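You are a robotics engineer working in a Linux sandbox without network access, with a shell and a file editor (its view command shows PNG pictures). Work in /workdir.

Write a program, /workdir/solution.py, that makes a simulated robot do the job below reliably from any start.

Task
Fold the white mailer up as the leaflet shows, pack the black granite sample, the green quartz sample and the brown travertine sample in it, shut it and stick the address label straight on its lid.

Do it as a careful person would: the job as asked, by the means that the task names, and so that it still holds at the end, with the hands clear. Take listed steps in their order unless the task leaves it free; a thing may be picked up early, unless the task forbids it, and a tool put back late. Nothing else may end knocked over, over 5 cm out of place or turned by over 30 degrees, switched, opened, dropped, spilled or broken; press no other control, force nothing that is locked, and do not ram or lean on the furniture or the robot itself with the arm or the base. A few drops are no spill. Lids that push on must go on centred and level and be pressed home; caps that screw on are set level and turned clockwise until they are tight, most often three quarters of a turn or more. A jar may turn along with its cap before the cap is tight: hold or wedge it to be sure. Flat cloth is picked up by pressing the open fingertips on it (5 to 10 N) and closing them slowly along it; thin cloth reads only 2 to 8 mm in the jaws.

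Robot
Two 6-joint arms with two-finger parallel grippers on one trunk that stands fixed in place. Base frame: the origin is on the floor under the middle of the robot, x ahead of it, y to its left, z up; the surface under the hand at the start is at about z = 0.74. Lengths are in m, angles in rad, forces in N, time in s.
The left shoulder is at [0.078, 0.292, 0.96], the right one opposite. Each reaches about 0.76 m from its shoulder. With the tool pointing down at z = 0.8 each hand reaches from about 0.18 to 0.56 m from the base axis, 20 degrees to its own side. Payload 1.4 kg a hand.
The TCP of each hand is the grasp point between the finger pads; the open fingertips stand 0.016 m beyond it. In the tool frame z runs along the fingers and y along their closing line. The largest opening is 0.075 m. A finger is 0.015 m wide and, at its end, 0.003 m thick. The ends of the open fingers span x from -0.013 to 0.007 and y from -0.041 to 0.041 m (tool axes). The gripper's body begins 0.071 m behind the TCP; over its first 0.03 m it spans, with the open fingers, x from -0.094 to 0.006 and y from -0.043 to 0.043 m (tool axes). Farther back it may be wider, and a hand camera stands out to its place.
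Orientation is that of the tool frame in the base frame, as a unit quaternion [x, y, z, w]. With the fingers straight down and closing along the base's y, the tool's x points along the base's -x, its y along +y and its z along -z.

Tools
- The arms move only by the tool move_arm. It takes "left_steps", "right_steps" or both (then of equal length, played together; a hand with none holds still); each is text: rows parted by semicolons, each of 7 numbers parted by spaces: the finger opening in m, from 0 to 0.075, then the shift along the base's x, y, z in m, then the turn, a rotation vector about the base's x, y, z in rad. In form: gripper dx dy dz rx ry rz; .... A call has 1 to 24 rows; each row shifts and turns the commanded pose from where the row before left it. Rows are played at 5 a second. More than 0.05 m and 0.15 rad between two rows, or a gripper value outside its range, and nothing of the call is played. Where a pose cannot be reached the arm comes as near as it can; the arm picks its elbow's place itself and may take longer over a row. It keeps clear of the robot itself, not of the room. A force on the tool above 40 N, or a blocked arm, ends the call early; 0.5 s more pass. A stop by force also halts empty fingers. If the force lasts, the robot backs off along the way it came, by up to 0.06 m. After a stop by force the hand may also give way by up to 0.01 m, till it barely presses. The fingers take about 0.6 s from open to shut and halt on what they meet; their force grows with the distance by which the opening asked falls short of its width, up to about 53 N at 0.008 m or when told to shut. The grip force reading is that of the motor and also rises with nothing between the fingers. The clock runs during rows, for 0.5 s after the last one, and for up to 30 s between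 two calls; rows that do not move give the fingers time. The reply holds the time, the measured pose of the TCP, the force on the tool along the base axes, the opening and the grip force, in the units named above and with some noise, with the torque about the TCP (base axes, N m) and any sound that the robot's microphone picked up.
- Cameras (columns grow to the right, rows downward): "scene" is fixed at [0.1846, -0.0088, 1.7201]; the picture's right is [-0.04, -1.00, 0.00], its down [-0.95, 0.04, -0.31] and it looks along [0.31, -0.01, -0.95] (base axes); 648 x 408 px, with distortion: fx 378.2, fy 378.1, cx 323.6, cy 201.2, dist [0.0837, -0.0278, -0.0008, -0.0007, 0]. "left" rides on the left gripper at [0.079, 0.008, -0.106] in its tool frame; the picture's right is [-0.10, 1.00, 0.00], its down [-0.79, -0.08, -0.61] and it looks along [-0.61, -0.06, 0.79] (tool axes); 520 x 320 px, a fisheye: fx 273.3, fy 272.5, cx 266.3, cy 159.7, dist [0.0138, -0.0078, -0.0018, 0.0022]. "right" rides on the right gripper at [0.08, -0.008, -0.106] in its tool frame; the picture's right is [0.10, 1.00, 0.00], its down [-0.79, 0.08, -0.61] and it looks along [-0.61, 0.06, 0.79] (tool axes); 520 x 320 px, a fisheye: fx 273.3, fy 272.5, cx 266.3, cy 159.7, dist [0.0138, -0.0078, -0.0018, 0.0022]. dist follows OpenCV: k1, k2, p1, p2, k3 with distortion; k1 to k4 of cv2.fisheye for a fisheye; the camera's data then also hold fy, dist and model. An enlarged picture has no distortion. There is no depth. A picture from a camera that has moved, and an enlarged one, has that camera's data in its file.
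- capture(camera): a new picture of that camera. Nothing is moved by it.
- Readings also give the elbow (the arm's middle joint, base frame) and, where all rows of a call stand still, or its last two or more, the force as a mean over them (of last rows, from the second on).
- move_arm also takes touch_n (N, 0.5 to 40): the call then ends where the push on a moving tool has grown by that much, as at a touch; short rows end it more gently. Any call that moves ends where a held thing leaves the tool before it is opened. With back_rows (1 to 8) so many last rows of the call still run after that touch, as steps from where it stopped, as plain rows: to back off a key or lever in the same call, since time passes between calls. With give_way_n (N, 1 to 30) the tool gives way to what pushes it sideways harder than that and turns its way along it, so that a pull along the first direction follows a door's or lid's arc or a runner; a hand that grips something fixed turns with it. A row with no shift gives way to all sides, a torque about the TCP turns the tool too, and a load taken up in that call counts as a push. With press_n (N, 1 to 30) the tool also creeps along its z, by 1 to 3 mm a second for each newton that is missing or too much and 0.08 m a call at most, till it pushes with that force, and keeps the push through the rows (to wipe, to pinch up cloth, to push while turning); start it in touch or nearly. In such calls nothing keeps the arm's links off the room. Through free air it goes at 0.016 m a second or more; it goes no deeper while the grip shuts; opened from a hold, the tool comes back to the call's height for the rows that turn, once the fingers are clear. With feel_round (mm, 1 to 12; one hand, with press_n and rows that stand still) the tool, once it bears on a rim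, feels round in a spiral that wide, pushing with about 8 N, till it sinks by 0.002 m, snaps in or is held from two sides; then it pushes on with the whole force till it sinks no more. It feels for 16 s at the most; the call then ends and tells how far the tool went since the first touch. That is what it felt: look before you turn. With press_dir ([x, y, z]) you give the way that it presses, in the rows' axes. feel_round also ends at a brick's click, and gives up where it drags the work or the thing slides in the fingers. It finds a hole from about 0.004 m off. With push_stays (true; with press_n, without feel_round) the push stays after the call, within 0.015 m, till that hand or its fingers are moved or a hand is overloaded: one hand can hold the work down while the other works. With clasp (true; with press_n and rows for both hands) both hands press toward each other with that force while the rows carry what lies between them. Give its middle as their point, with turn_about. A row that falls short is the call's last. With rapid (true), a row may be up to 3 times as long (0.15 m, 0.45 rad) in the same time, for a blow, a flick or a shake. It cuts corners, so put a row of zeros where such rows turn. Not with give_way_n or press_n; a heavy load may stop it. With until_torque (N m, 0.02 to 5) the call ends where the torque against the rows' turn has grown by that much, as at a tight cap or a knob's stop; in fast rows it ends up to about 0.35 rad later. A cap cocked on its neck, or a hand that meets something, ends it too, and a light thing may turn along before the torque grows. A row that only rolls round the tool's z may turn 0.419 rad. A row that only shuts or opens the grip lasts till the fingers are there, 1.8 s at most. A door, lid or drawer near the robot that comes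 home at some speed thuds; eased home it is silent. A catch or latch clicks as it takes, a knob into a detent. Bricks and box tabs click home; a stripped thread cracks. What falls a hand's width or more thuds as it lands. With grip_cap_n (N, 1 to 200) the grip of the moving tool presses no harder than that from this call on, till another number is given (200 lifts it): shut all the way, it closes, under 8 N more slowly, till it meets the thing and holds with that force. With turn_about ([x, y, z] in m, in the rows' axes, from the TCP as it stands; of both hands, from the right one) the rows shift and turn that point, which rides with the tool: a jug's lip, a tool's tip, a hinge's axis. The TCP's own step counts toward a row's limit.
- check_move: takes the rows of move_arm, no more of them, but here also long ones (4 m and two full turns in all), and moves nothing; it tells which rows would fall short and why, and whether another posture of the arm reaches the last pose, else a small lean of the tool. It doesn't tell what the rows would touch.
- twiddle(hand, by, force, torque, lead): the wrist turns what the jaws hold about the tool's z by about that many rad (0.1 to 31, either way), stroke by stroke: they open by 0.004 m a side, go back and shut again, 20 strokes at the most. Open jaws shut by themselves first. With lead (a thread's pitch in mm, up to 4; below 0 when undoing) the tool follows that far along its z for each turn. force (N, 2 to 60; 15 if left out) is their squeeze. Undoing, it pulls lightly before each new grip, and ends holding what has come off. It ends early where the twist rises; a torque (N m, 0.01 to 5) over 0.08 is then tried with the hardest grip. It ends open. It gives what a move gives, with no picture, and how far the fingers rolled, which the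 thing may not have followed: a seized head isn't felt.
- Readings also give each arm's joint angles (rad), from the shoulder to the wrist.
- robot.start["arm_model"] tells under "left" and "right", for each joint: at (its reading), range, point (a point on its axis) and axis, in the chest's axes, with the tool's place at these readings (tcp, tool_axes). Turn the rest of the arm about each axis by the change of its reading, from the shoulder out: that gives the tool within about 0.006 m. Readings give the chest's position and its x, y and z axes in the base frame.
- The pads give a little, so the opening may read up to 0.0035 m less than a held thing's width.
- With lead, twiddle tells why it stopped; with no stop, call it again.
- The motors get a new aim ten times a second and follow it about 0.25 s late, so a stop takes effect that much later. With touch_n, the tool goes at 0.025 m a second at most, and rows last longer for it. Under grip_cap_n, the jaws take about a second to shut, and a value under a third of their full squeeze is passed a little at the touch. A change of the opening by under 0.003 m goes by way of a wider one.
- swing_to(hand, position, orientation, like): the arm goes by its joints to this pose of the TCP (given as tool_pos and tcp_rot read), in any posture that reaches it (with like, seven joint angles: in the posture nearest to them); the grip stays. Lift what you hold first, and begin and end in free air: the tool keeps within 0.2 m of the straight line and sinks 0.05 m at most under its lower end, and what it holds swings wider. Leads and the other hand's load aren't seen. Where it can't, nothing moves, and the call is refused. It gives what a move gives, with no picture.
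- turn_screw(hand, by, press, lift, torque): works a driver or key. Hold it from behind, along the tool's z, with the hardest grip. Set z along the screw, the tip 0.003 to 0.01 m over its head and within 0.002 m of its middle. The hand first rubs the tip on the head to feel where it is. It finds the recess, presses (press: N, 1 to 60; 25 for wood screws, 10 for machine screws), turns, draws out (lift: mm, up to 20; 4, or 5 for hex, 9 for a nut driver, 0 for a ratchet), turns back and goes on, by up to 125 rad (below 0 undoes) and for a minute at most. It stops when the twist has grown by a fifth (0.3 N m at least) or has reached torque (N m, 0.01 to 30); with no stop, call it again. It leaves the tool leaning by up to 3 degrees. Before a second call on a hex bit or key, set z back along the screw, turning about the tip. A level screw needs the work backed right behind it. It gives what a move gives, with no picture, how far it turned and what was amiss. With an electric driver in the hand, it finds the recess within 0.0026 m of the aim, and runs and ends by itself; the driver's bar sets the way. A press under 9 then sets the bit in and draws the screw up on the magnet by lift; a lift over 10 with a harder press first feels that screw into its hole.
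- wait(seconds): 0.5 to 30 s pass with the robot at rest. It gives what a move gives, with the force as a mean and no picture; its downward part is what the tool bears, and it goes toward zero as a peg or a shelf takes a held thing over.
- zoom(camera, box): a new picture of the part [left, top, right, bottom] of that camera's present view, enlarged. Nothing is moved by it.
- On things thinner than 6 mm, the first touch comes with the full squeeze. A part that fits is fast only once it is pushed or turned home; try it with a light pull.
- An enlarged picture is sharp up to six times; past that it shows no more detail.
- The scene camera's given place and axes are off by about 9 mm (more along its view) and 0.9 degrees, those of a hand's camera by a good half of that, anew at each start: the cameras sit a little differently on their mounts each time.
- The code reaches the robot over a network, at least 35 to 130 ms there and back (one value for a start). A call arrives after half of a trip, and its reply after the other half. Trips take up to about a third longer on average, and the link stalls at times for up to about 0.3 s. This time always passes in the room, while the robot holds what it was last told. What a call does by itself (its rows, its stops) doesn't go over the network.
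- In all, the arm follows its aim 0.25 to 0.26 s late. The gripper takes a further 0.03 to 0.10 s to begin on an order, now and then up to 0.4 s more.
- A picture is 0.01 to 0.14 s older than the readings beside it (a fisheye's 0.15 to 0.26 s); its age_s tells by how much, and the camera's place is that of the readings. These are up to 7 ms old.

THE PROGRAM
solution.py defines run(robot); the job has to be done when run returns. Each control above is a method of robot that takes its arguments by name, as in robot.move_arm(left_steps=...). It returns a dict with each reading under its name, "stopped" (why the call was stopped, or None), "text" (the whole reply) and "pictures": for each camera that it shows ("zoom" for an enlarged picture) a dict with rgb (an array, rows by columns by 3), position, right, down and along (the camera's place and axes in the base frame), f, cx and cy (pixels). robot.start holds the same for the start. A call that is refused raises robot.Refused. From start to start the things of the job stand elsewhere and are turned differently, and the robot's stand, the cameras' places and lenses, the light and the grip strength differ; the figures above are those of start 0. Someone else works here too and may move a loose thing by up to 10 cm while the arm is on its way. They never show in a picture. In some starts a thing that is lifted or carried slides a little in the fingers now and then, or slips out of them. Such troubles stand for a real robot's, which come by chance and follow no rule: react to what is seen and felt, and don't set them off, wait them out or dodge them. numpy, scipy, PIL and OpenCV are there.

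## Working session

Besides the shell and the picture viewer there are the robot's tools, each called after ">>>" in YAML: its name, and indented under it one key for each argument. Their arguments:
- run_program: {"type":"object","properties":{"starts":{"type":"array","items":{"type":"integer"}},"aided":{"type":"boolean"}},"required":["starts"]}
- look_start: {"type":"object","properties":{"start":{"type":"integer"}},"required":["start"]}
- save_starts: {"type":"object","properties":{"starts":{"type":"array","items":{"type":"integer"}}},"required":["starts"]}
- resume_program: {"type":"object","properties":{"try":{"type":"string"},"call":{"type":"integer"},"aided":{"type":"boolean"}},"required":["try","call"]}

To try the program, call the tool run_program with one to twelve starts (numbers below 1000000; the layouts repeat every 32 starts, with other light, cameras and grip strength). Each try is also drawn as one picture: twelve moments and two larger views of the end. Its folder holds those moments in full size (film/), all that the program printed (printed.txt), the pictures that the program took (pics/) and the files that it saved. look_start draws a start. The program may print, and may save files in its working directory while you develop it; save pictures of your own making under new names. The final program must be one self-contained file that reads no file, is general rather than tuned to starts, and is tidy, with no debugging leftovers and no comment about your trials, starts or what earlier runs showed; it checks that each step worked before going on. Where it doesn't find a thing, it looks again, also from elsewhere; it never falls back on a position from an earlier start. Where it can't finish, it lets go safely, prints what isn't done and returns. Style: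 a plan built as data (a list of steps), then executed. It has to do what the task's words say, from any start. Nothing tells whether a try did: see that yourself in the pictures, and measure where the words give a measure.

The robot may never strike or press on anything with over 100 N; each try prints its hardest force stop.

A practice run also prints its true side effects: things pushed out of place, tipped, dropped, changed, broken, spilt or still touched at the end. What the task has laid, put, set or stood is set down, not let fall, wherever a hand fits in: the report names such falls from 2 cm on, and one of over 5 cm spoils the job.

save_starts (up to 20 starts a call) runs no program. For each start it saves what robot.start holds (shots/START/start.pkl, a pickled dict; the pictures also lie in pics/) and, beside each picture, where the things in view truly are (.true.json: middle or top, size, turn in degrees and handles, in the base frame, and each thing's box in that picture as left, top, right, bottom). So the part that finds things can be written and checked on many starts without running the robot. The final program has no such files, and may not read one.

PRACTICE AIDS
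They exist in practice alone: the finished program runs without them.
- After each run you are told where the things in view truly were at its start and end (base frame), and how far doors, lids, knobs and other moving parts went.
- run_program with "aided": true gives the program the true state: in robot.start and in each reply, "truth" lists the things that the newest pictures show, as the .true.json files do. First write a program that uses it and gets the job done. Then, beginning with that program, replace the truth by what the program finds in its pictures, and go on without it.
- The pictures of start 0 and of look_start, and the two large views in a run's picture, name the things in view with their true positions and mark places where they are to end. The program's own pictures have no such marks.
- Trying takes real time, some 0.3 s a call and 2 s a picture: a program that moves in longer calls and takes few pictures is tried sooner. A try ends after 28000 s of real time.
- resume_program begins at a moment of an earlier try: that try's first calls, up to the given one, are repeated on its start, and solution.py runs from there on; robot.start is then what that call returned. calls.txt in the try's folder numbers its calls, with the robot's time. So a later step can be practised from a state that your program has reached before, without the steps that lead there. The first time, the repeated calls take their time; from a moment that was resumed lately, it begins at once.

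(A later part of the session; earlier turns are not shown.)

```bash
cd /workdir; cat src/f_job.py src/g_places.py src/h_stones.py
```

```text
# ---------------------------------------------------------------- what all steps use

REST = {hand: frame((280, -440 * side, 920), -UP, EY) for hand, side in SIDE.items()}
NOTHING = np.array([[2000.0, 0, 0]])


def require(condition, what):
    if not condition:
        raise Trouble(what)


class Job:
    """The arms, the eyes, what is known of the table and the places chosen for the work."""

    def __init__(self, robot):
        self.arms = Arms(robot)
        self.eyes = Eyes(robot, self.arms)
        self.table = None
        self.places = {}
        self.carrier = self.tucker = R
        self.holder = (None, None)
        self.slide, self.needed = [], None
        self.locked, self.packed = [], []
        self.put_down, self.bending = None, {}

    @property
    def box(self):
        return self.eyes.box

    def on(self, hand, poses):
        return placed(self.box, hand, poses)

    def seen_by(self, hand):
        return facing(self.box, hand)

    def things(self, without=()):
        return np.vstack([self.box.points(without), self.table.points(without)]) if self.table else NOTHING

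    def travel(self, hand, T, gap=None, without=(), bulk=0):
        self.arms.travel(hand, T, self.things(without), gap, bulk)

    def rest(self, *hands):
        for hand in hands:
            if hand == self.holder[0]:
                self.release()
            if np.abs(between(self.arms.pose(hand), REST[hand])).max() > 25:
                self.travel(hand, REST[hand])

    def look(self, *hands, **doubts):
        """Finds the mailer again; a hand that holds it off its middle tilts it a little."""
        doubts = {"tilt": 2 if self.holder[1] == "side" else 0.3, **doubts}
        require(self.eyes.look(*hands, **doubts), "the mailer is not in sight")

    def approach(self, hand, T, gap, without=(), bulk=0, **doubts):
        """Takes a hand to a pose that is given for the mailer, and makes sure from there that the mailer has stayed."""
        for _ in range(4):
            goal = self.on(hand, T)
            self.travel(hand, goal, gap, without, bulk)
            self.look(hand, **doubts)
            if np.abs(between(goal, self.on(hand, T))).max() < 15:
                return self.arms.settle({hand: within_reach(hand, self.on(hand, T))})
        raise Trouble("the mailer does not stay in place")

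    def check_bend(self, *hands, **doubts):
        """Looks how far the creases that were being bent have stayed bent."""
        self.eyes.expect(self.bending, or_as_before=True)
        self.bending = {}
        self.look(*hands, **doubts)

    def release(self):
        """Takes off the hand that holds the mailer down."""
        (hand, hold), self.holder = self.holder, (None, None)
        if hold == "base":
            self.arms.lift(hand, 100)
        elif hold:
            self.arms.jaws(hand, 34)
            self.arms.go(hand, behind(30, self.arms.aim[hand]), up(70, behind(45, self.arms.aim[hand])))


def withdraw(job, hand):
    """Lets a hand go of whatever it is on, by the freest way."""
    arms = job.arms
    arms.unload(hand)
    room = Room(job.things(), arms.balls(OTHER[hand]))
    if room.clearance(arms.balls(hand)).min() > 12:
        return
    if arms.gap[hand] < 15 and arms.opening(hand) > 1:
        arms.jaws(hand, min(WIDE, arms.opening(hand) + 14))
    ways = np.array([[up(share * high, behind(share * back, arms.aim[hand])) for share in (0.25, 0.5, 1)]
                     for back, high in ((70, 5), (50, 35), (25, 60), (0, 75))])
    free = np.sort(room.clearance(balls_at(hand, joints_for(hand, ways)[0], arms.gap[hand])), -1)[..., :4].mean((1, 2))
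    arms.go(hand, ways[np.argmax(free + np.minimum(arms.spare(hand, ways).min(1), 0)), -1], step=15)


def recover(job):
    """Sets down what is carried, takes both hands off and looks at the mailer anew."""
    put_down, job.put_down = job.put_down, None
    steps = [put_down] if put_down and job.arms.carrying else []
    job.arms.carrying = False
    order = [OTHER[job.holder[0]], job.holder[0]] if job.holder[0] else [L, R]
    job.holder = (None, None)
    steps += [lambda hand=hand: withdraw(job, hand) for hand in order] + [lambda hand=hand: job.rest(hand) for hand in order + order]
    job.eyes.expect(job.bending, or_as_before=True)
    job.bending = {}
    for step in steps + [lambda: job.look(slide=15, creep=5)]:
        try:
            step()
        except (Trouble, job.arms.robot.Refused):
            pass


def viewpoints(job, hand):
    """Varied poses of a hand from which its camera sees much of the mailer."""
    rng, points, room = np.random.default_rng(1), job.box.points()[::8], Room(job.things())
    middle = Mailer(lying(*np.clip(points.mean(0)[:2] - (50, 0), (340, -70), (430, 70)), -90))
    poses = placed(middle, hand, [tool(row[:3], *row[3:]) for row in rng.uniform((-60, -100, 90, -10, -65, -80), (160, 120, 190, 65, 15, 110), (600, 6))])
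    q, spare = joints_for(hand, poses)
    sights = np.array([apply(inverse(T @ job.eyes.mount[hand]), points) for T in poses])
    share = np.mean((np.abs(sights[..., 0]) < sights[..., 2]) & (np.abs(sights[..., 1] / sights[..., 2] + 0.15) < 0.45), 1)
    good = np.flatnonzero((spare > 7) & (share > 0.35) & (room.clearance(balls_at(hand, q, WIDE)).min(1) > 35))
    require(len(good) > 7, "the %s camera has no view of the mailer" % hand)
    chosen = [good[np.argmax(share[good])]]
    while len(chosen) < 7:
        chosen.append(good[np.linalg.norm(q[good, None] - q[chosen], axis=2).min(1).argmax()])
    for i in range(1, len(chosen)):
        chosen[i:] = sorted(chosen[i:], key=lambda k: np.linalg.norm(q[k] - q[chosen[i - 1]]))
    return poses[chosen]


def find_stones(job):
    """Looks all over the table for the samples, if need be with the hands farther aside."""
    wanted = [name for name in STONES if name not in job.packed]
    if not job.table.find_stones(wanted):
        for hand, side in SIDE.items():
            job.travel(hand, shift(-60, -85 * side, 30) @ REST[hand], 0)
        require(job.table.find_stones(wanted), "a sample is not in sight")


def survey(job):
    """Finds the mailer and the other things."""
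    job.rest(L, R)
    if job.table is None:
        job.eyes.search(np.arange(0, 360, 5))
    job.look(creep=0)
    job.table = Table(job.eyes)
    require(job.table.label is not None, "the label is not in sight")
    find_stones(job)


def align(job, hand):
    """Learns by its camera where a hand truly is."""
    pictures = []
    for T in viewpoints(job, hand):
        job.travel(hand, T, WIDE)
        if job.eyes.look(hand, slide=4, creep=0):
            pictures += job.eyes.pictures
    job.rest(hand)
    require(len(pictures) > 4, "the %s camera does not show the mailer" % hand)
    job.eyes.learn_fingertips(hand, pictures)


# ---------------------------------------------------------------- where to work

STANDING = {"front": 77, "back": 60}
BOXED = FLAT.bent({**{name: 90 for name in CREASES if "wing" not in name}, "lid": 0, "flap": 0})
WING_SLANTS = (56, 42)


def grid(xs, ys, yaws, z=TABLE + CARD / 2):
    return np.array([lying(x, y, yaw, z) for x in xs for y in ys for yaw in yaws])


def moved(places, points):
    return points @ np.swapaxes(places[:, :3, :3], 1, 2) + places[:, None, :3, 3]


def apart(A, B):
    """How far a mailer has to go from one pose to another."""
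    return np.linalg.norm((A - B)[..., :2, 3], axis=-1) + 170 * np.linalg.norm((A - B)[..., :2, 0], axis=-1)


def over_stones(balls, radii, middles):
    """The free space between balls and samples that lie at these spots."""
    low = (balls[..., 2] - radii < TABLE + STONE[2] + 25).reshape(-1, len(radii)).any(0)
    balls, radii = balls[..., None, low, :], radii[low]
    beside = np.linalg.norm(balls[..., :2] - middles[:, None], axis=-1) - np.hypot(*STONE[:2]) / 2
    return (np.hypot(np.maximum(beside, 0), np.maximum(balls[..., 2] - TABLE - STONE[2], 0)) - radii).min(-1, initial=99)


class Work:
    """A piece of work at the origin: points that the card sweeps, points that need the table, and poses of the hands."""

    def __init__(self, card, feet, ways):
        self.card, self.feet, self.ways = card, np.array(feet, float), [(hand, np.array(poses)) for hand, poses in ways]

    def sweep(self, places):
        """The balls that cover the card and the arms at these places, and their radii."""
        arms = [balls_at(hand, joints_for(hand, places[:, None] @ poses)[0], SCOOP_GAP).reshape(len(places), -1, 3) for hand, poses in self.ways]
        return (np.concatenate([moved(places, self.card)] + arms, 1),
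                np.r_[np.zeros(len(self.card)), np.tile(RADII, sum(len(poses) for _, poses in self.ways))])

    def ease(self, job, places):
        """How well the work fits at these places; samples that are in its way count against it."""
        spare = np.min([job.arms.spare(hand, places[:, None] @ poses).min(1) for hand, poses in self.ways], 0)
        ease = np.minimum(spare, job.table.room(moved(places, self.feet)).min(1) / 2)
        tree = cKDTree(job.table.points(without=STONES))
        stones = np.array([pose[:2, 3] for pose in job.table.stones.values()]).reshape(-1, 2)
        in_way = np.full(len(places), 30)
        for part in np.array_split(np.flatnonzero(ease > min(ease.max(), 8) - 8), 1 + len(places) // 40):
            if len(part):
                balls, radii = self.sweep(places[part])
                free = np.minimum(tree.query(balls, distance_upper_bound=80)[0] - 6, before_chest(balls, radii)) - radii
                ease[part] = np.minimum(ease[part], free.min(1) * 0.8)
                in_way[part] = (over_stones(balls, radii, stones) < 10).sum(1)
        return np.minimum(ease, 8) + np.minimum(ease, 20) / 5 - 1.2 * in_way

    def best(self, job, places, costs=0):
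        scores = self.ease(job, places) - costs
        return places[scores.argmax()], scores.max()


def piled(box, heights, step=5):
    return np.vstack([box.points()[::step] + UP * height for height in heights])


def taking_up(hand):
    poses = [scoop(-14, 60), scoop(-14, 0), *SCOOP_UP, *SCOOP_UNDER, *SCOOP_GRIP, chain_grip(), up(130, chain_grip()), up(270, chain_grip())]
    return Work(piled(FLAT, (0, 60), 3), [(-40 * SIDE[hand], 20, 0), (130 * SIDE[hand], 20, 0)], [(hand, sided(hand, np.array(poses)))])


def twisting(hand):
    shares, other = np.linspace(0, 1, 5), OTHER[hand]
    grips = carried(hand, [twist(share) for share in shares])
    boxes = [hanging(FLAT.bent({"front": 135 * share}), hand, grip) for share, grip in zip(shares, grips)]
    fronts = [placed(box, other, front_grip(facing(box, other))) for box in boxes]
    return Work(np.vstack([box.points()[::5] for box in boxes]), [(500, 0, 0)], [(hand, grips), (other, [behind(70, fronts[0])] + fronts)])


def toppling(hand):
    def bearing(pose):
        pitch, height = np.degrees(np.arctan2(-pose[2, 1], pose[2, 2])), apply(pose, (0, 54, 0))[2] - TABLE
        return Mailer(pose, {"front": 77, "back": max(0, pitch - np.degrees(np.arcsin(min(height / 247, 1))))}).points()[::4]

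    card = [bearing(pose) * (1, SIDE[hand], 1) for pose in TOPPLE[1:] + RIGHTING]
    card += [hanging(FLAT.bent({"front": 77}), hand, grip).points()[::4] for grip in carried(hand, [TOPPLE[0], RIGHTING[-1]])]
    return Work(np.vstack(card), [(x, y, 0) for x in (150, 250) for y in (-60, 60)], [(hand, carried(hand, TOPPLE + RIGHTING))])


def folding_sides(carrier):
    box = FLAT.bent(STANDING)
    both = [ear_push(box, end, angle) for end in EAR_LEANS for angle in (0, 75, 145)] + [ear_push(box, end, 0, 28) for end in EAR_LEANS]
    both += [scoop(-14, 0), *SCOOP_UNDER, chain_push(30), chain_push(90), behind(70, ROLL_OUTSIDE), ROLL_OUTSIDE, *ROLL_OVER[1::2], SIDE_SEAT]
    own = {R: [ear_grip(60), ear_grip(97)], L: [brace(73), brace(93), ears_spread(50)[0], ears_spread(160)[0]]}
    own[carrier] += [chain_grip(), behind(55, chain_grip())]
    return Work(piled(box, (0, 60), 3), along_outline(rectangle(150, 80), 200), [(hand, sided(hand, np.array(both + own[hand]))) for hand in SIDE])


def shutting(tucker):
    own = {tucker: [flap_grip(BOXED, 0), flap_grip(BOXED, 66), SHOEHORN], OTHER[tucker]: [lid_push(BOXED, 38), lid_push(BOXED, 90)]}
    for hand, slant in zip(own, WING_SLANTS):
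        own[hand] += [wing_grip(BOXED, wing, lid, slant) for wing, lid in ((0, 0), (94, 0), (94, 40))]
    return Work(BOXED.points()[::3], along_outline(rectangle(150, 80), 200), [(hand, sided(hand, np.array(poses))) for hand, poses in own.items()])


def shutting_place(tucker):
    return lying(425, -72 * SIDE[tucker], -90)


def slide_way(job, goal):
    """Poses through which the flat blank slides to a goal clear of the feeder and the leaflet, with the points that it sweeps."""
    start, tree, rim = job.box.pose, cKDTree(job.table.points(without=STONES)), FLAT.points()[::3]
    wanted = min(18, tree.query(moved(np.array([start, goal]), rim))[0].min() - 4)
    vias = np.r_[[goal], grid(np.arange(300, 481, 30), np.arange(-90, 151, 30), [yaw_of(blend(start, goal, share)) for share in (0, 0.5, 1)])]
    vias = vias[tree.query(moved(vias, rim), distance_upper_bound=20)[0].min(1) > wanted]
    for via in vias[np.argsort(apart(start, vias) + 1.1 * apart(vias, goal))[:30]]:
        steps = [blend(a, b, share) for a, b in ((start, via), (via, goal)) for share in np.linspace(0, 1, 2 + int(apart(a, b) / 20))]
        swept = moved(np.array(steps), rim).reshape(-1, 3)
        if tree.query(swept, distance_upper_bound=20)[0].min() > wanted:
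            return [via, goal], swept
    return None, None


def choose_places(job):
    """Settles which hand carries the blank, and where it is taken up, folded and set down."""
    options = []
    for hand in SIDE:
        starts = np.r_[[job.box.pose], grid(np.r_[330:371:10, 390:471:20], np.arange(-90, 151, 30), np.arange(-114, -71, 6))]
        far = apart(starts, job.box.pose)
        scores = taking_up(hand).ease(job, starts) - np.where(far > 1, 3 + far / 100, 0)
        for i in np.argsort(-scores)[:8]:
            slide, swept = slide_way(job, starts[i]) if i else ([], NOTHING)
            if slide is not None:
                break
        else:
            continue
        sides = grid(np.arange(345, 451, 15), np.arange(-75, 151, 15), (-100, -95, -90, -85))
        drift = np.min([apart(sides, shift(-15, 0, 0) @ shutting_place(tucker)) for tucker in SIDE], 0)
        works = {"start": (taking_up(hand), starts[i], scores[i])}
        for name, work, places, costs in (
                ("twist", twisting(hand), grid((20, 0, -20, -40), (0, -40, 40), [0], 30), 0),
                ("topple", toppling(hand), grid(np.arange(310, 441, 15), SIDE[hand] * np.arange(-60, 91, 15), SIDE[hand] * np.arange(-20, 6, 4), 0), 0),
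                ("sides", folding_sides(hand), sides, drift / 60)):
            works[name] = (work, *work.best(job, places, costs))
        scores = [score for _, _, score in works.values()]
        options.append((min(scores) + np.mean(scores), hand, slide, swept, works))
    require(options, "there is no room to work in")
    _, job.carrier, job.slide, swept, works = max(options, key=lambda option: option[0])
    job.places = {name: place for name, (_, place, _) in works.items()}
    sweeps = [work.sweep(place[None]) for work, place, _ in works.values()] + [(swept[None], np.zeros(len(swept)))]
    job.needed = np.concatenate([balls[0] for balls, _ in sweeps]), np.concatenate([radii for _, radii in sweeps])
    return options


# ---------------------------------------------------------------- moving the samples

PACKING = [(hand, 30, 3) for hand in SIDE]
ANY_WAY = [(hand, *lean) for hand in SIDE for lean in ((30, 3), (15, 2), (0, 0), (-15, 0), (40, 5), (46, 15))]


def raised(points):
    return points[points[:, 2] > TABLE + 2 * CARD]


def over(poses):
    return up(50, behind(25, poses))


def grip_ease(job, box, hand, name, poses, gap):
    """How well a hand can come down to these poses at a sample, beside a mailer."""
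    poses, room = np.array([poses, over(poses)]), Room(raised(np.vstack([box.points(), job.table.points([name])])), floor=0)
    return np.minimum(job.arms.spare(hand, poses), 4 + room.clearance(balls_at(hand, joints_for(hand, poses)[0], gap)).min(-1)).min(0)


def stone_hold(job, name, ways, box=None):
    """The best of some ways (hand, lean, shortfall) to grip a sample: its ease, the hand, the turn from the sample, the grip and the width."""
    options = []
    for hand in sorted({way[0] for way in ways}):
        grips = [(yaw, stone_grip(*way[1:]), STONE[yaw // 90 % 2], abs(way[1] - 30) / 10) for yaw in (0, 90, 180, 270) for way in ways if way[0] == hand]
        poses = np.array([job.table.stones[name] @ turn(UP, yaw) @ grip for yaw, grip, _, _ in grips])
        options += [(min(ease, 9) + ease / 50 - (width - STONE[0]) / 5 - cost, ease, hand, yaw, grip, width)
                    for ease, (yaw, grip, width, cost) in zip(grip_ease(job, box or job.box, hand, name, poses, 72), grips)]
    return max(options, key=lambda option: option[0])[1:]


def find_stone(job, name):
    """Makes sure where a sample lies, if need be by looking all over the table."""
    if not job.table.see_stone(name, "scene"):
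        job.rest(L, R)
        job.look()
        find_stones(job)


def pick_stone(job, name, ways):
    """Lifts a sample; returns the hand, the turn from the sample, the grip and the width."""
    arms, stones = job.arms, job.table.stones
    for _ in range(4):
        ease, hand, yaw, grip, width = stone_hold(job, name, ways)
        require(ease > -2, "the %s cannot be gripped" % name)
        before = stones[name]
        job.rest(OTHER[hand])
        job.travel(hand, over(before @ turn(UP, yaw) @ grip), min(WIDE, width + 25))
        if not job.table.see_stone(name, hand):
            job.rest(hand)
            find_stone(job, name)
        elif apart(stones[name], before) < 45:
            break
    else:
        raise Trouble("the %s does not stay in place" % name)
    T = stones[name] @ turn(UP, yaw) @ grip
    arms.go(hand, up(26, T))
    arms.settle({hand: up(22, T)})
    arms.touch(hand, 30, 6)
    require((arms.pose(hand) - T)[2, 3] < 8, "a finger has come down on the %s" % name)
    arms.lift(hand, 2)
    arms.grip(hand, width - 5, width + 4, "the " + name)
    arms.carrying, job.put_down = True, lambda: (job.travel(hand, over(T), without=[name]), set_stone(job, hand, T, width))
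    arms.go(hand, up(25, arms.aim[hand]), within_reach(hand, over(arms.aim[hand])))
    return hand, yaw, grip, width


def set_stone(job, hand, T, width):
    """Lowers the sample from above a pose till it bears on something, and lets go."""
    arms = job.arms
    above = arms.aim[hand]
    arms.go(hand, up(14, T))
    arms.settle({hand: up(12, T)})
    require(arms.touch(hand, 45, 6), "the sample does not come to rest")
    arms.carrying = False
    arms.jaws(hand, min(WIDE, width + 11))
    arms.go(hand, up(24, arms.aim[hand]), above)


def parking(job, name):
    """Where a sample would be out of the work's way and easy to take again: how good that is, the way to grip it, and the spot."""
    spots = np.mgrid[215:680:12, -460:480:12].reshape(2, -1).T
    spots = spots[job.table.room(spots) > 30]
    spots = spots[cKDTree(job.things(without=[name])[:, :2]).query(spots)[0] > 50]
    free = np.concatenate([over_stones(*job.needed, part) for part in np.array_split(spots, 40)])
    merit = np.minimum(np.minimum(free / 2 + 2, job.table.room(spots) / 2 - 13), 11)
    far = np.linalg.norm(spots - job.table.stones[name][:2, 3], axis=1)
    options = [(-99, None, None)]
    for way in ANY_WAY:
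        ease, hand, _, grip, _ = stone_hold(job, name, [way])
        if ease > -2:
            poses = np.array([lying(*spot, np.degrees(np.arctan2(*(spot - SHOULDER[hand][:2])[::-1])) - 90, TABLE) for spot in spots])
            now = np.minimum(ease, grip_ease(job, job.box, hand, name, poses @ grip, 72))
            later = grip_ease(job, BOXED.at(job.places["sides"]), hand, name, poses @ stone_grip(), 72)
            scores = np.min([now, later, merit], 0) + 5 * np.minimum(now, 0) - far / 200 - abs(way[1] - 30) / 30
            options.append((scores.max(), way, poses[scores.argmax()]))
    return max(options, key=lambda option: option[0])


def park_stone(job, name, least):
    """Lays a sample elsewhere, if there is a spot that is good enough."""
    score, way, spot = parking(job, name)
    if score > least:
        hand, yaw, grip, width = pick_stone(job, name, [way])
        job.travel(hand, over(spot @ grip), without=[name], bulk=25)
        set_stone(job, hand, spot @ grip, width)
        job.table.stones[name] = spot @ turn(UP, -yaw)


def clear_stones(job):
    """Moves the samples that lie in the way of the folding, or that the folded mailer would stand before."""
    for name in STONES:
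        if over_stones(*job.needed, job.table.stones[name][None, :2, 3])[0] < 4:
            park_stone(job, name, -20)
        elif stone_hold(job, name, ANY_WAY, BOXED.at(job.places["sides"]))[0] < 3:
            park_stone(job, name, 1)


def draw_near(job, name):
    """Drags a sample that is too far off to be gripped toward the robot, under a fingertip."""
    arms, top = job.arms, job.table.stones[name][:3, 3] + UP * STONE[2]
    hand = min(SIDE, key=lambda one: np.linalg.norm(top - SHOULDER[one]))
    T = lying(*top[:2], np.degrees(np.arctan2(*(top - SHOULDER[hand])[1::-1])) - 90, top[2]) @ stone_grip(48, 12)
    job.rest(OTHER[hand])
    job.travel(hand, up(35, T), 0)
    bear_down(job, hand, T, 6)
    arms.go(hand, shift(-60 * unit(T[:3, 2] * (1, 1, 0))) @ arms.aim[hand], step=8, press_n=6, press_dir=[0, 0, -1])
    arms.lift(hand, 60)
    job.rest(hand)
    find_stone(job, name)


def make_way(job, name):
    """Gets at a sample that cannot be gripped: moves the box if that is in the way, else the sample."""
    tree = cKDTree(job.table.points())
    places = [place for place in grid((390, 425), np.arange(-120, 121, 30), [-90]) if tree.query(BOXED.at(place).points())[0].min() > 35]
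    scores = [min(stone_hold(job, name, ANY_WAY, BOXED.at(place))[0], 8) - apart(place, job.box.pose) / 100 for place in places]
    if scores and max(scores) > 0:
        move_box(job, places[np.argmax(scores)])
    else:
        draw_near(job, name)


def pack_stone(job, name):
    """Lays a sample in the middle of the mailer, on those that are in it already."""
    job.release()
    job.places["sides"] = job.box.pose
    find_stone(job, name)
    if stone_hold(job, name, ANY_WAY)[0] < 0:
        make_way(job, name)
    if stone_hold(job, name, PACKING)[0] < 3:
        job.needed = NOTHING, np.zeros(1)
        park_stone(job, name, 0)
    hand, _, grip, width = pick_stone(job, name, PACKING)
    level = CARD / 2 + STONE[2] * len(job.packed)
    job.approach(hand, shift(0, -8, 115) @ grip, 0, without=[name], bulk=22)
    set_stone(job, hand, job.on(hand, shift(0, 2, level) @ grip), width)
    job.packed.append(name)
    del job.table.stones[name]
```

```bash
cd /workdir; cat src/i_fold.py src/y_plan.py
```

```text
# ---------------------------------------------------------------- folding the walls

DRAG, UPRIGHT = 11, 86.5
PUSHED = np.array([(u, 0, 0) for u in np.arange(-220, 221, 40)] + [(0, v, 0) for v in np.arange(-100, 281, 38)]
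                  + [(u, v, 0) for u in (-100, -50, 50, 100) for v in (-90, 90, 180)]) + UP * CARD / 2


def bear_down(job, hand, T, force):
    """Sets a fingertip down at a pose from above, and presses."""
    job.arms.go(hand, up(12, T))
    job.arms.settle({hand: up(12, T)})
    require(job.arms.touch(hand, 30), "the %s hand does not find the mailer" % hand)
    job.arms.press(hand, force)


def slide_once(job, goal):
    """Draws the flat blank toward a pose under a fingertip of each hand."""
    arms, room = job.arms, Room(raised(job.things()), floor=0)
    tips = moved(np.array([blend(job.box.pose, goal, share) for share in np.linspace(0, 1, 5)]), PUSHED)
    poses, ease = {}, {}
    for hand in SIDE:
        poses[hand] = np.tile(lying(0, 0, -90) @ sided(hand, tool((0, 0, 0), 20, -18, 20)), tips.shape[:2] + (1, 1))
        poses[hand][..., :3, 3] = tips
        free = room.clearance(balls_at(hand, joints_for(hand, poses[hand])[0], 0)).min(-1)
        ease[hand] = np.min([arms.spare(hand, poses[hand]), free, job.table.room(tips) - 10], (0, 1))
    between_hands = (tips[:, :, None, 1] - tips[:, None, :, 1]).min(0)
    score = np.minimum(np.minimum(ease[L][:, None], ease[R]), np.minimum(12, (between_hands - 90) / 6)) + np.minimum(between_hands, 260) / 100
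    if score.max() < 4:
        return False
    paths = {hand: poses[hand][:, i] for hand, i in zip(SIDE, np.unravel_index(score.argmax(), score.shape))}
    before = job.box.pose
    for hand in SIDE:
        job.travel(hand, up(50, paths[hand][0]), 0)
    job.look(L, R, creep=0)
    if apart(before, job.box.pose) < 12:
        for hand in SIDE:
            bear_down(job, hand, paths[hand][0], DRAG)
        for _ in range(4):
            steps = [blend(job.box.pose, goal, share) @ inverse(job.box.pose) for share in (0.25, 0.5, 0.75, 1)]
            tips = {hand: arms.pose(hand)[:3, 3] for hand in SIDE}
            arms.move({hand: [shift(apply(step, tip) - tip) @ arms.aim[hand] for step in steps] for hand, tip in tips.items()},
                      step=12, press_n=DRAG, press_dir=[0, 0, -1], push_stays=True)
            job.eyes.expect_pose(goal, 15, 5)
            job.look(creep=0)
            if apart(job.box.pose, goal) < 10:
                break
        eased = {hand: shift((arms.pose(hand) - arms.aim[hand])[:3, 3] * (1, 1, 0)) @ arms.aim[hand] for hand in SIDE}
        arms.move({hand: [up(6, eased[hand]), up(80, eased[hand])] for hand in SIDE})
        job.look(L, R, creep=0)
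    return True


def slide_blank(job):
    """Brings the flat blank to where a hand can get under its side."""
    for goal in job.slide:
        for _ in range(3):
            if apart(job.box.pose, goal) > (18 if goal is job.slide[-1] else 30):
                most = min(1, 50 / (1e-6 + abs(between(job.box.pose, goal)[5])))
                require(any(slide_once(job, blend(job.box.pose, goal, most * share)) for share in (1, 0.6, 0.3)), "the blank cannot be slid")


def hold_base(job, hand, others):
    """Bears down on the base with a fingertip, clear of the given poses of the other hand."""
    if job.holder == (hand, "base"):
        return
    job.release()
    holds = job.on(hand, BASE_HOLDS)
    balls = balls_at(hand, joints_for(hand, holds)[0], 0)
    taken = balls_at(OTHER[hand], joints_for(OTHER[hand], job.on(OTHER[hand], others))[0], SCOOP_GAP)
    free = np.min([Room(raised(job.things()), other, floor=0).clearance(balls).min(1) for other in taken], 0)
    spare = np.minimum(job.arms.spare(hand, holds), job.arms.spare(hand, up(100, holds)))
    best = BASE_HOLDS[np.argmax(np.minimum(spare, free) + (spare + free) / 20)]
    if Room(NOTHING, job.arms.balls(OTHER[hand]), floor=0).clearance(balls_at(hand, joints_for(hand, job.on(hand, up(70, best)))[0], 0)).min() < 40:
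        job.travel(OTHER[hand], job.on(OTHER[hand], scoop(-14, 110)))
    job.approach(hand, up(70, best), 0)
    bear_down(job, hand, job.on(hand, best), 18)
    job.holder = (hand, "base")


def get_under(job, hand, then):
    """Works a finger under the end of a flat side chain, and goes on through some more poses."""
    arms = job.arms
    for _ in range(4):
        job.approach(hand, scoop(-14, 60), SCOOP_GAP)
        beside = job.on(hand, scoop(-14, 0))
        arms.go(hand, up(12, beside))
        arms.settle({hand: up(12, beside)})
        level = 0
        if job.table.room(job.box.point("base", SIDE[hand] * (CHAIN_END + 14), 0)) > 10 and arms.touch(hand, 20, 6):
            level = (arms.pose(hand) - beside)[2, 3]
        arms.go(hand, *up(level, job.on(hand, SCOOP_UP)), step=6)
        arms.go(hand, *up(level, job.on(hand, SCOOP_UNDER[:2])), step=14)
        if SIDE[hand] * job.box.pose[:3, 0] @ (arms.pose(hand) - arms.aim[hand])[:3, 3] > 4:
            return arms.go(hand, *up(level, job.on(hand, SCOOP_UNDER[2:] + then)), step=14)
    raise Trouble("the %s hand does not get under the card" % hand)


def take_up(job):
    """Grips the blank by a side chain and lifts it."""
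    arms, hand = job.arms, job.carrier
    hold_base(job, OTHER[hand], SCOOP_UP + SCOOP_UNDER)
    get_under(job, hand, SCOOP_GRIP)
    arms.go(hand, job.on(hand, chain_grip()), gap=25, step=10)
    arms.grip(hand, 1, 5, "the side of the blank")
    job.rest(OTHER[hand])
    arms.carrying, job.put_down = True, lambda: (job.rest(OTHER[hand]), set_down(job))
    arms.lift(hand, 270, step=20)


def carry(job, T):
    """Takes the hanging blank through the air, by the arm's joints."""
    hand = job.carrier
    job.arms.go(hand, *arm_at(hand, np.linspace(*joints_for(hand, np.array([job.arms.aim[hand], T]))[0], 7)[1:])[0], step=22)


def fold_front(job):
    """Folds the front wall in the air: one hand turns the wall and the other the blank."""
    arms, hand, other = job.arms, job.carrier, OTHER[job.carrier]

    def stage(share):
        grip = job.places["twist"] @ carried(hand, twist(share))
        box = hanging(job.box.bent({"front": max(135 * share, job.box.angles["front"])}), hand, grip)
        return box, {hand: grip, other: placed(box, other, front_grip(facing(box, other)))}

    def through(shares):
        arms.move({one: [stage(share)[1][one] for share in shares] for one in SIDE}, step=20)

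    box, poses = stage(job.box.angles["front"] / 135)
    carry(job, poses[hand])
    arms.settle({hand: poses[hand]})
    arms.travel(other, behind(70, poses[other]), np.vstack([box.points(), job.table.points()]), SCOOP_GAP)
    arms.settle({other: behind(70, poses[other])})
    arms.go(other, poses[other])
    arms.grip(other, 1, 5, "the front wall")
    through(np.linspace(max(0, job.box.angles["front"] / 135), 1, 11)[1:])
    arms.wait(10)
    through((0.9, 0.8, 0.7, 0.63))
    arms.carrying = False
    arms.jaws(other, 40)
    arms.back_off(other, 70)
    arms.carrying = True
    job.eyes.expect({"front": STANDING["front"]}, or_as_before=True)
    arms.travel(other, REST[other], np.vstack([hanging(job.box, hand, arms.pose(hand)).points(), job.table.points()]))


def fold_back(job):
    """Folds the back wall against the table by tipping the base over it."""
    arms, hand = job.arms, job.carrier
    there, back = (job.places["topple"] @ carried(hand, poses) for poses in (TOPPLE, RIGHTING))
    carry(job, there[0])
    arms.settle({hand: there[0]})
    arms.go(hand, *there[1:], step=20)
    arms.wait(15)
    arms.go(hand, *back, step=20)
    job.eyes.expect({"back": STANDING["back"]}, or_as_before=True)


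def set_down(job):
    """Lays the blank where its sides are to be folded."""
    arms, hand = job.arms, job.carrier
    T = placed(Mailer(job.places["sides"]), hand, chain_grip())
    carry(job, within_reach(hand, up(250, T)))
    arms.go(hand, *[within_reach(hand, up(height, T)) for height in (170, 90, 10)], step=18)
    arms.settle({hand: T})
    arms.carrying = False
    arms.jaws(hand, 30)
    arms.back_off(hand, 55, step=15)
    arms.go(hand, within_reach(hand, up(70, arms.aim[hand])))
    job.eyes.expect_pose(job.places["sides"], 12, 5)
    job.look(hand)


def fold_ends(job):
    """Folds the front and the back wall up."""
    take_up(job)
    if job.box.angles["front"] < 60:
        fold_front(job)
    if job.box.angles["back"] < 45:
        fold_back(job)
    set_down(job)
    require(job.box.angles["front"] > 60 and job.box.angles["back"] > 45, "a wall has not stayed up")


def fold_ear(job, hand, end):
    """Pushes an ear in, well past square, so that it stays there."""
    arms, ear = job.arms, "%s %s ear" % (hand, end)
    if job.box.angles[ear] > 62:
        return
    hold_base(job, OTHER[hand], [ear_push(job.seen_by(hand), wall, angle) for wall in EAR_LEANS for angle in (75, 145)] + [chain_push(100)])
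    now = max(job.box.angles[ear], 0)
    job.approach(hand, up(30, behind(70, ear_push(job.seen_by(hand), end, now, 28))), 0)
    box = job.seen_by(hand)
    start = job.on(hand, ear_push(box, end, now, 28))
    arms.go(hand, up(8, start))
    arms.settle({hand: start})
    job.bending = {ear: 80}
    arms.go(hand, *job.on(hand, [ear_push(box, end, angle) for angle in np.linspace(now, 145, 8)]), step=12)
    arms.wait(7)
    arms.go(hand, *job.on(hand, [ear_push(box, end, angle) for angle in (115, 90, 65, 50)]), step=15)
    arms.go(hand, job.on(hand, up(30, behind(70, ear_push(box, end, 45, 12)))))
    job.eyes.expect({end: job.box.angles[end]}, 5)
    job.check_bend(hand)
    require(job.box.angles[ear] > 62, "the %s has not stayed in" % ear)


def hold_side(job, hand):
    """Grips a finished side and bears down on it."""
    if job.holder == (hand, "side"):
        return
    job.release()
    job.approach(hand, behind(75, SIDE_SEAT), 26)
    job.arms.go(hand, job.on(hand, SIDE_SEAT), step=15)
    job.arms.jaws(hand, 11)
    job.arms.touch(hand, 30)
    job.arms.press(hand, 16)
    job.arms.grip(hand, 5, 12, "the side")
    job.holder = (hand, "side")


def spread_ears(job, hand):
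    """Pushes both ears of the second side in again, once the first side keeps their walls upright."""
    arms, ears = job.arms, ["%s %s ear" % (hand, end) for end in EAR_LEANS]
    hold_side(job, OTHER[hand])
    job.approach(hand, up(60, ears_spread(50)[0]), 28)
    for angles, pause in (((50, 70, 90, 105, 120, 135, 150, 160), 6), ((150, 135, 120, 105, 90, 70), 0.5)):
        poses, gaps = zip(*map(ears_spread, angles))
        arms.go(hand, *job.on(hand, poses), gap=gaps, step=8)
        arms.wait(pause)
    arms.lift(hand, 70)
    job.eyes.expect(dict.fromkeys(ears, 90), 6)


def raise_side(job, hand):
    """Lifts a side chain and creases it at the base."""
    arms, outer = job.arms, hand + " outer"
    if job.box.angles[outer] > 25:
        return
    if OTHER[hand] in job.locked:
        hold_side(job, OTHER[hand])
    else:
        hold_base(job, OTHER[hand], SCOOP_UNDER + [chain_push(100)])
    get_under(job, hand, [scoop(35, 35, 50, 0, 0, 6)])
    job.bending = {outer: 46}
    arms.go(hand, *job.on(hand, [chain_push(angle) for angle in (30, 45, 60, 75, 90 if job.locked else 100)]), step=15)
    arms.wait(4)
    arms.go(hand, *job.on(hand, [chain_push(angle) for angle in (80, 60, 40)]), step=15)
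    arms.back_off(hand, 60)
    job.check_bend(hand)
    require(job.box.angles[outer] > 25, "the %s side has not stayed up" % hand)


def lean_on_ear(job, hand):
    """Straddles both ears of a side and bears on the front one with the palm, so that the front wall goes with the hand."""
    arms = job.arms
    job.release()
    job.approach(hand, brace(job.box.angles["front"], 86, 75), 36)
    front = job.box.angles["front"]
    arms.go(hand, job.on(hand, brace(front, 86, 15)), step=15)
    arms.settle({hand: job.on(hand, brace(front, 86, 13))})
    job.holder = (hand, "loose")
    require(arms.touch(hand, 35), "the %s hand does not find the front ear" % hand)
    arms.press(hand, 10, job.box.pose[:3, :3] @ (-3 * SIDE[hand], max(0, 74 - front), 0))
    job.eyes.expect({"front": 84, hand + " front ear": 88}, 5)


def brace_walls(job, hand):
    """Sets the front and the back wall nearly upright and holds them so by this hand's two ears."""
    arms, other = job.arms, OTHER[hand]

    def off(end):
        return UPRIGHT - job.box.angles[end]

    lean_on_ear(job, hand)
    for _ in range(3):
        job.approach(other, up(60, ear_grip(job.box.angles["back"], 84)), 32)
        told, lag = job.box.angles["back"], 2.5
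        arms.go(other, job.on(other, ear_grip(told, (job.box.angles[other + " back ear"] + 90) / 2)), step=12)
        arms.go(other, *[job.on(other, ear_grip(told))] * 4, gap=0, grip_cap_n=200)
        require(1 < arms.opening(other) < 5, "the %s hand has missed the back ear" % other)
        for _ in range(5):
            if abs(off("front")) > 1.3:
                arms.press(hand, 10, job.box.pose[:3, 1] * off("front") * 1.1)
            if abs(off("back")) > 1.3:
                angles = np.linspace(told, min(told + off("back") + lag, 100), 4)[1:]
                arms.go(other, *job.on(other, [ear_grip(angle) for angle in angles]), step=6)
                told, lag = angles[-1], 0
            job.eyes.expect({**dict.fromkeys(ENDS, UPRIGHT), other + " back ear": 90, other + " front ear": 87}, 3)
            job.look(slide=3)
            if max(abs(off(end)) for end in ENDS) < 1.8:
                break
        arms.jaws(hand, 0)
        arms.jaws(other, 22)
        arms.go(other, behind(30, arms.aim[other]), up(60, behind(50, arms.aim[other])))
        job.eyes.expect({hand + " back ear": 90, other + " back ear": 86}, 3)
        job.look(other, slide=3)
        if max(abs(off(end)) for end in ENDS) < 3.5:
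            return
        arms.go(hand, *[arms.aim[hand]] * 3, gap=36)
        arms.press(hand, 10)
        job.eyes.expect({"back": 66}, 6, or_as_before=True)
    raise Trouble("the walls do not stay upright")


def lock_side(job, hand):
    """Rolls a side chain over the ears and presses it down till its tabs click."""
    arms, other = job.arms, OTHER[hand]
    if job.locked:
        hold_side(job, other)
    else:
        brace_walls(job, other)
    job.approach(hand, behind(70, ROLL_OUTSIDE), WIDE)
    arms.go(hand, job.on(hand, ROLL_OUTSIDE))
    arms.settle({hand: job.on(hand, ROLL_OUTSIDE)})
    job.bending = {hand + " outer": 55, hand + " inner": 90}
    arms.go(hand, *job.on(hand, ROLL_OVER), step=12)
    for T, gap in zip(job.on(hand, ROLL_DOWN), CURL_GAPS):
        arms.go(hand, T, gap=gap, step=8, grip_cap_n=25)
    arms.heard = ""
    arms.go(hand, *[job.on(hand, SIDE_SQUEEZE)] * 2, gap=14, grip_cap_n=200)
    arms.go(hand, *[job.on(hand, SIDE_SQUEEZE)] * 4, gap=0)
    arms.go(hand, *[job.on(hand, SIDE_SEAT)] * 2, gap=11, step=8)
    arms.touch(hand, 30)
    arms.press(hand, 18)
    require("click" in arms.heard, "the %s side has not clicked home" % hand)
    job.bending = {}
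    job.eyes.expect({name: 90 for name in CREASES if name.startswith(hand) and "wing" not in name}, 3)
    job.locked.append(hand)
    arms.jaws(hand, 0)
    job.release()
    job.holder = (hand, "side")


# ---------------------------------------------------------------- the plan

# Each step: what it does, how often it is tried, and its actions with their arguments.
PLAN = [
    ("find the things on the table", 3, [(survey,)]),
    ("align the left hand", 2, [(align, L)]),
    ("align the right hand", 2, [(align, R)]),
    ("fold the front and the back wall up", 4, [(survey,), (choose_places,), (clear_stones,), (slide_blank,), (fold_ends,)]),
    ("fold the ears in", 4, [(fold_ear, hand, end) for hand in (L, R) for end in ("front", "back")]),
    ("fold the right side over its ears", 4, [(raise_side, R), (lock_side, R)]),
    ("fold the left side over its ears", 4, [(spread_ears, L), (raise_side, L), (lock_side, L)]),
    *[("pack the " + name, 4, [(pack_stone, name)]) for name in STONES],
    ("shut the lid", 3, [(place_box,), (crease_flap,), (start_wings,), (tuck_lid,)]),
    ("stick the label on", 3, [(stick_label,)]),
]


def attempt(job, what, tries, actions):
    """Runs a step, and after any trouble lets go, looks again and starts it over."""
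    for _ in range(tries):
        try:
            for action, *arguments in actions:
                action(job, *arguments)
            return True
        except (Trouble, job.arms.robot.Refused) as trouble:
            print("Trouble with the step '%s': %s" % (what, trouble))
            recover(job)
    return False


def run(robot):
    job = Job(robot)
    for number, step in enumerate(PLAN):
        if not attempt(job, *step):
            print("Not done: " + "; ".join(what for what, _, _ in PLAN[number:]))
            return
    print("The mailer is folded, packed, shut and labelled.")
```

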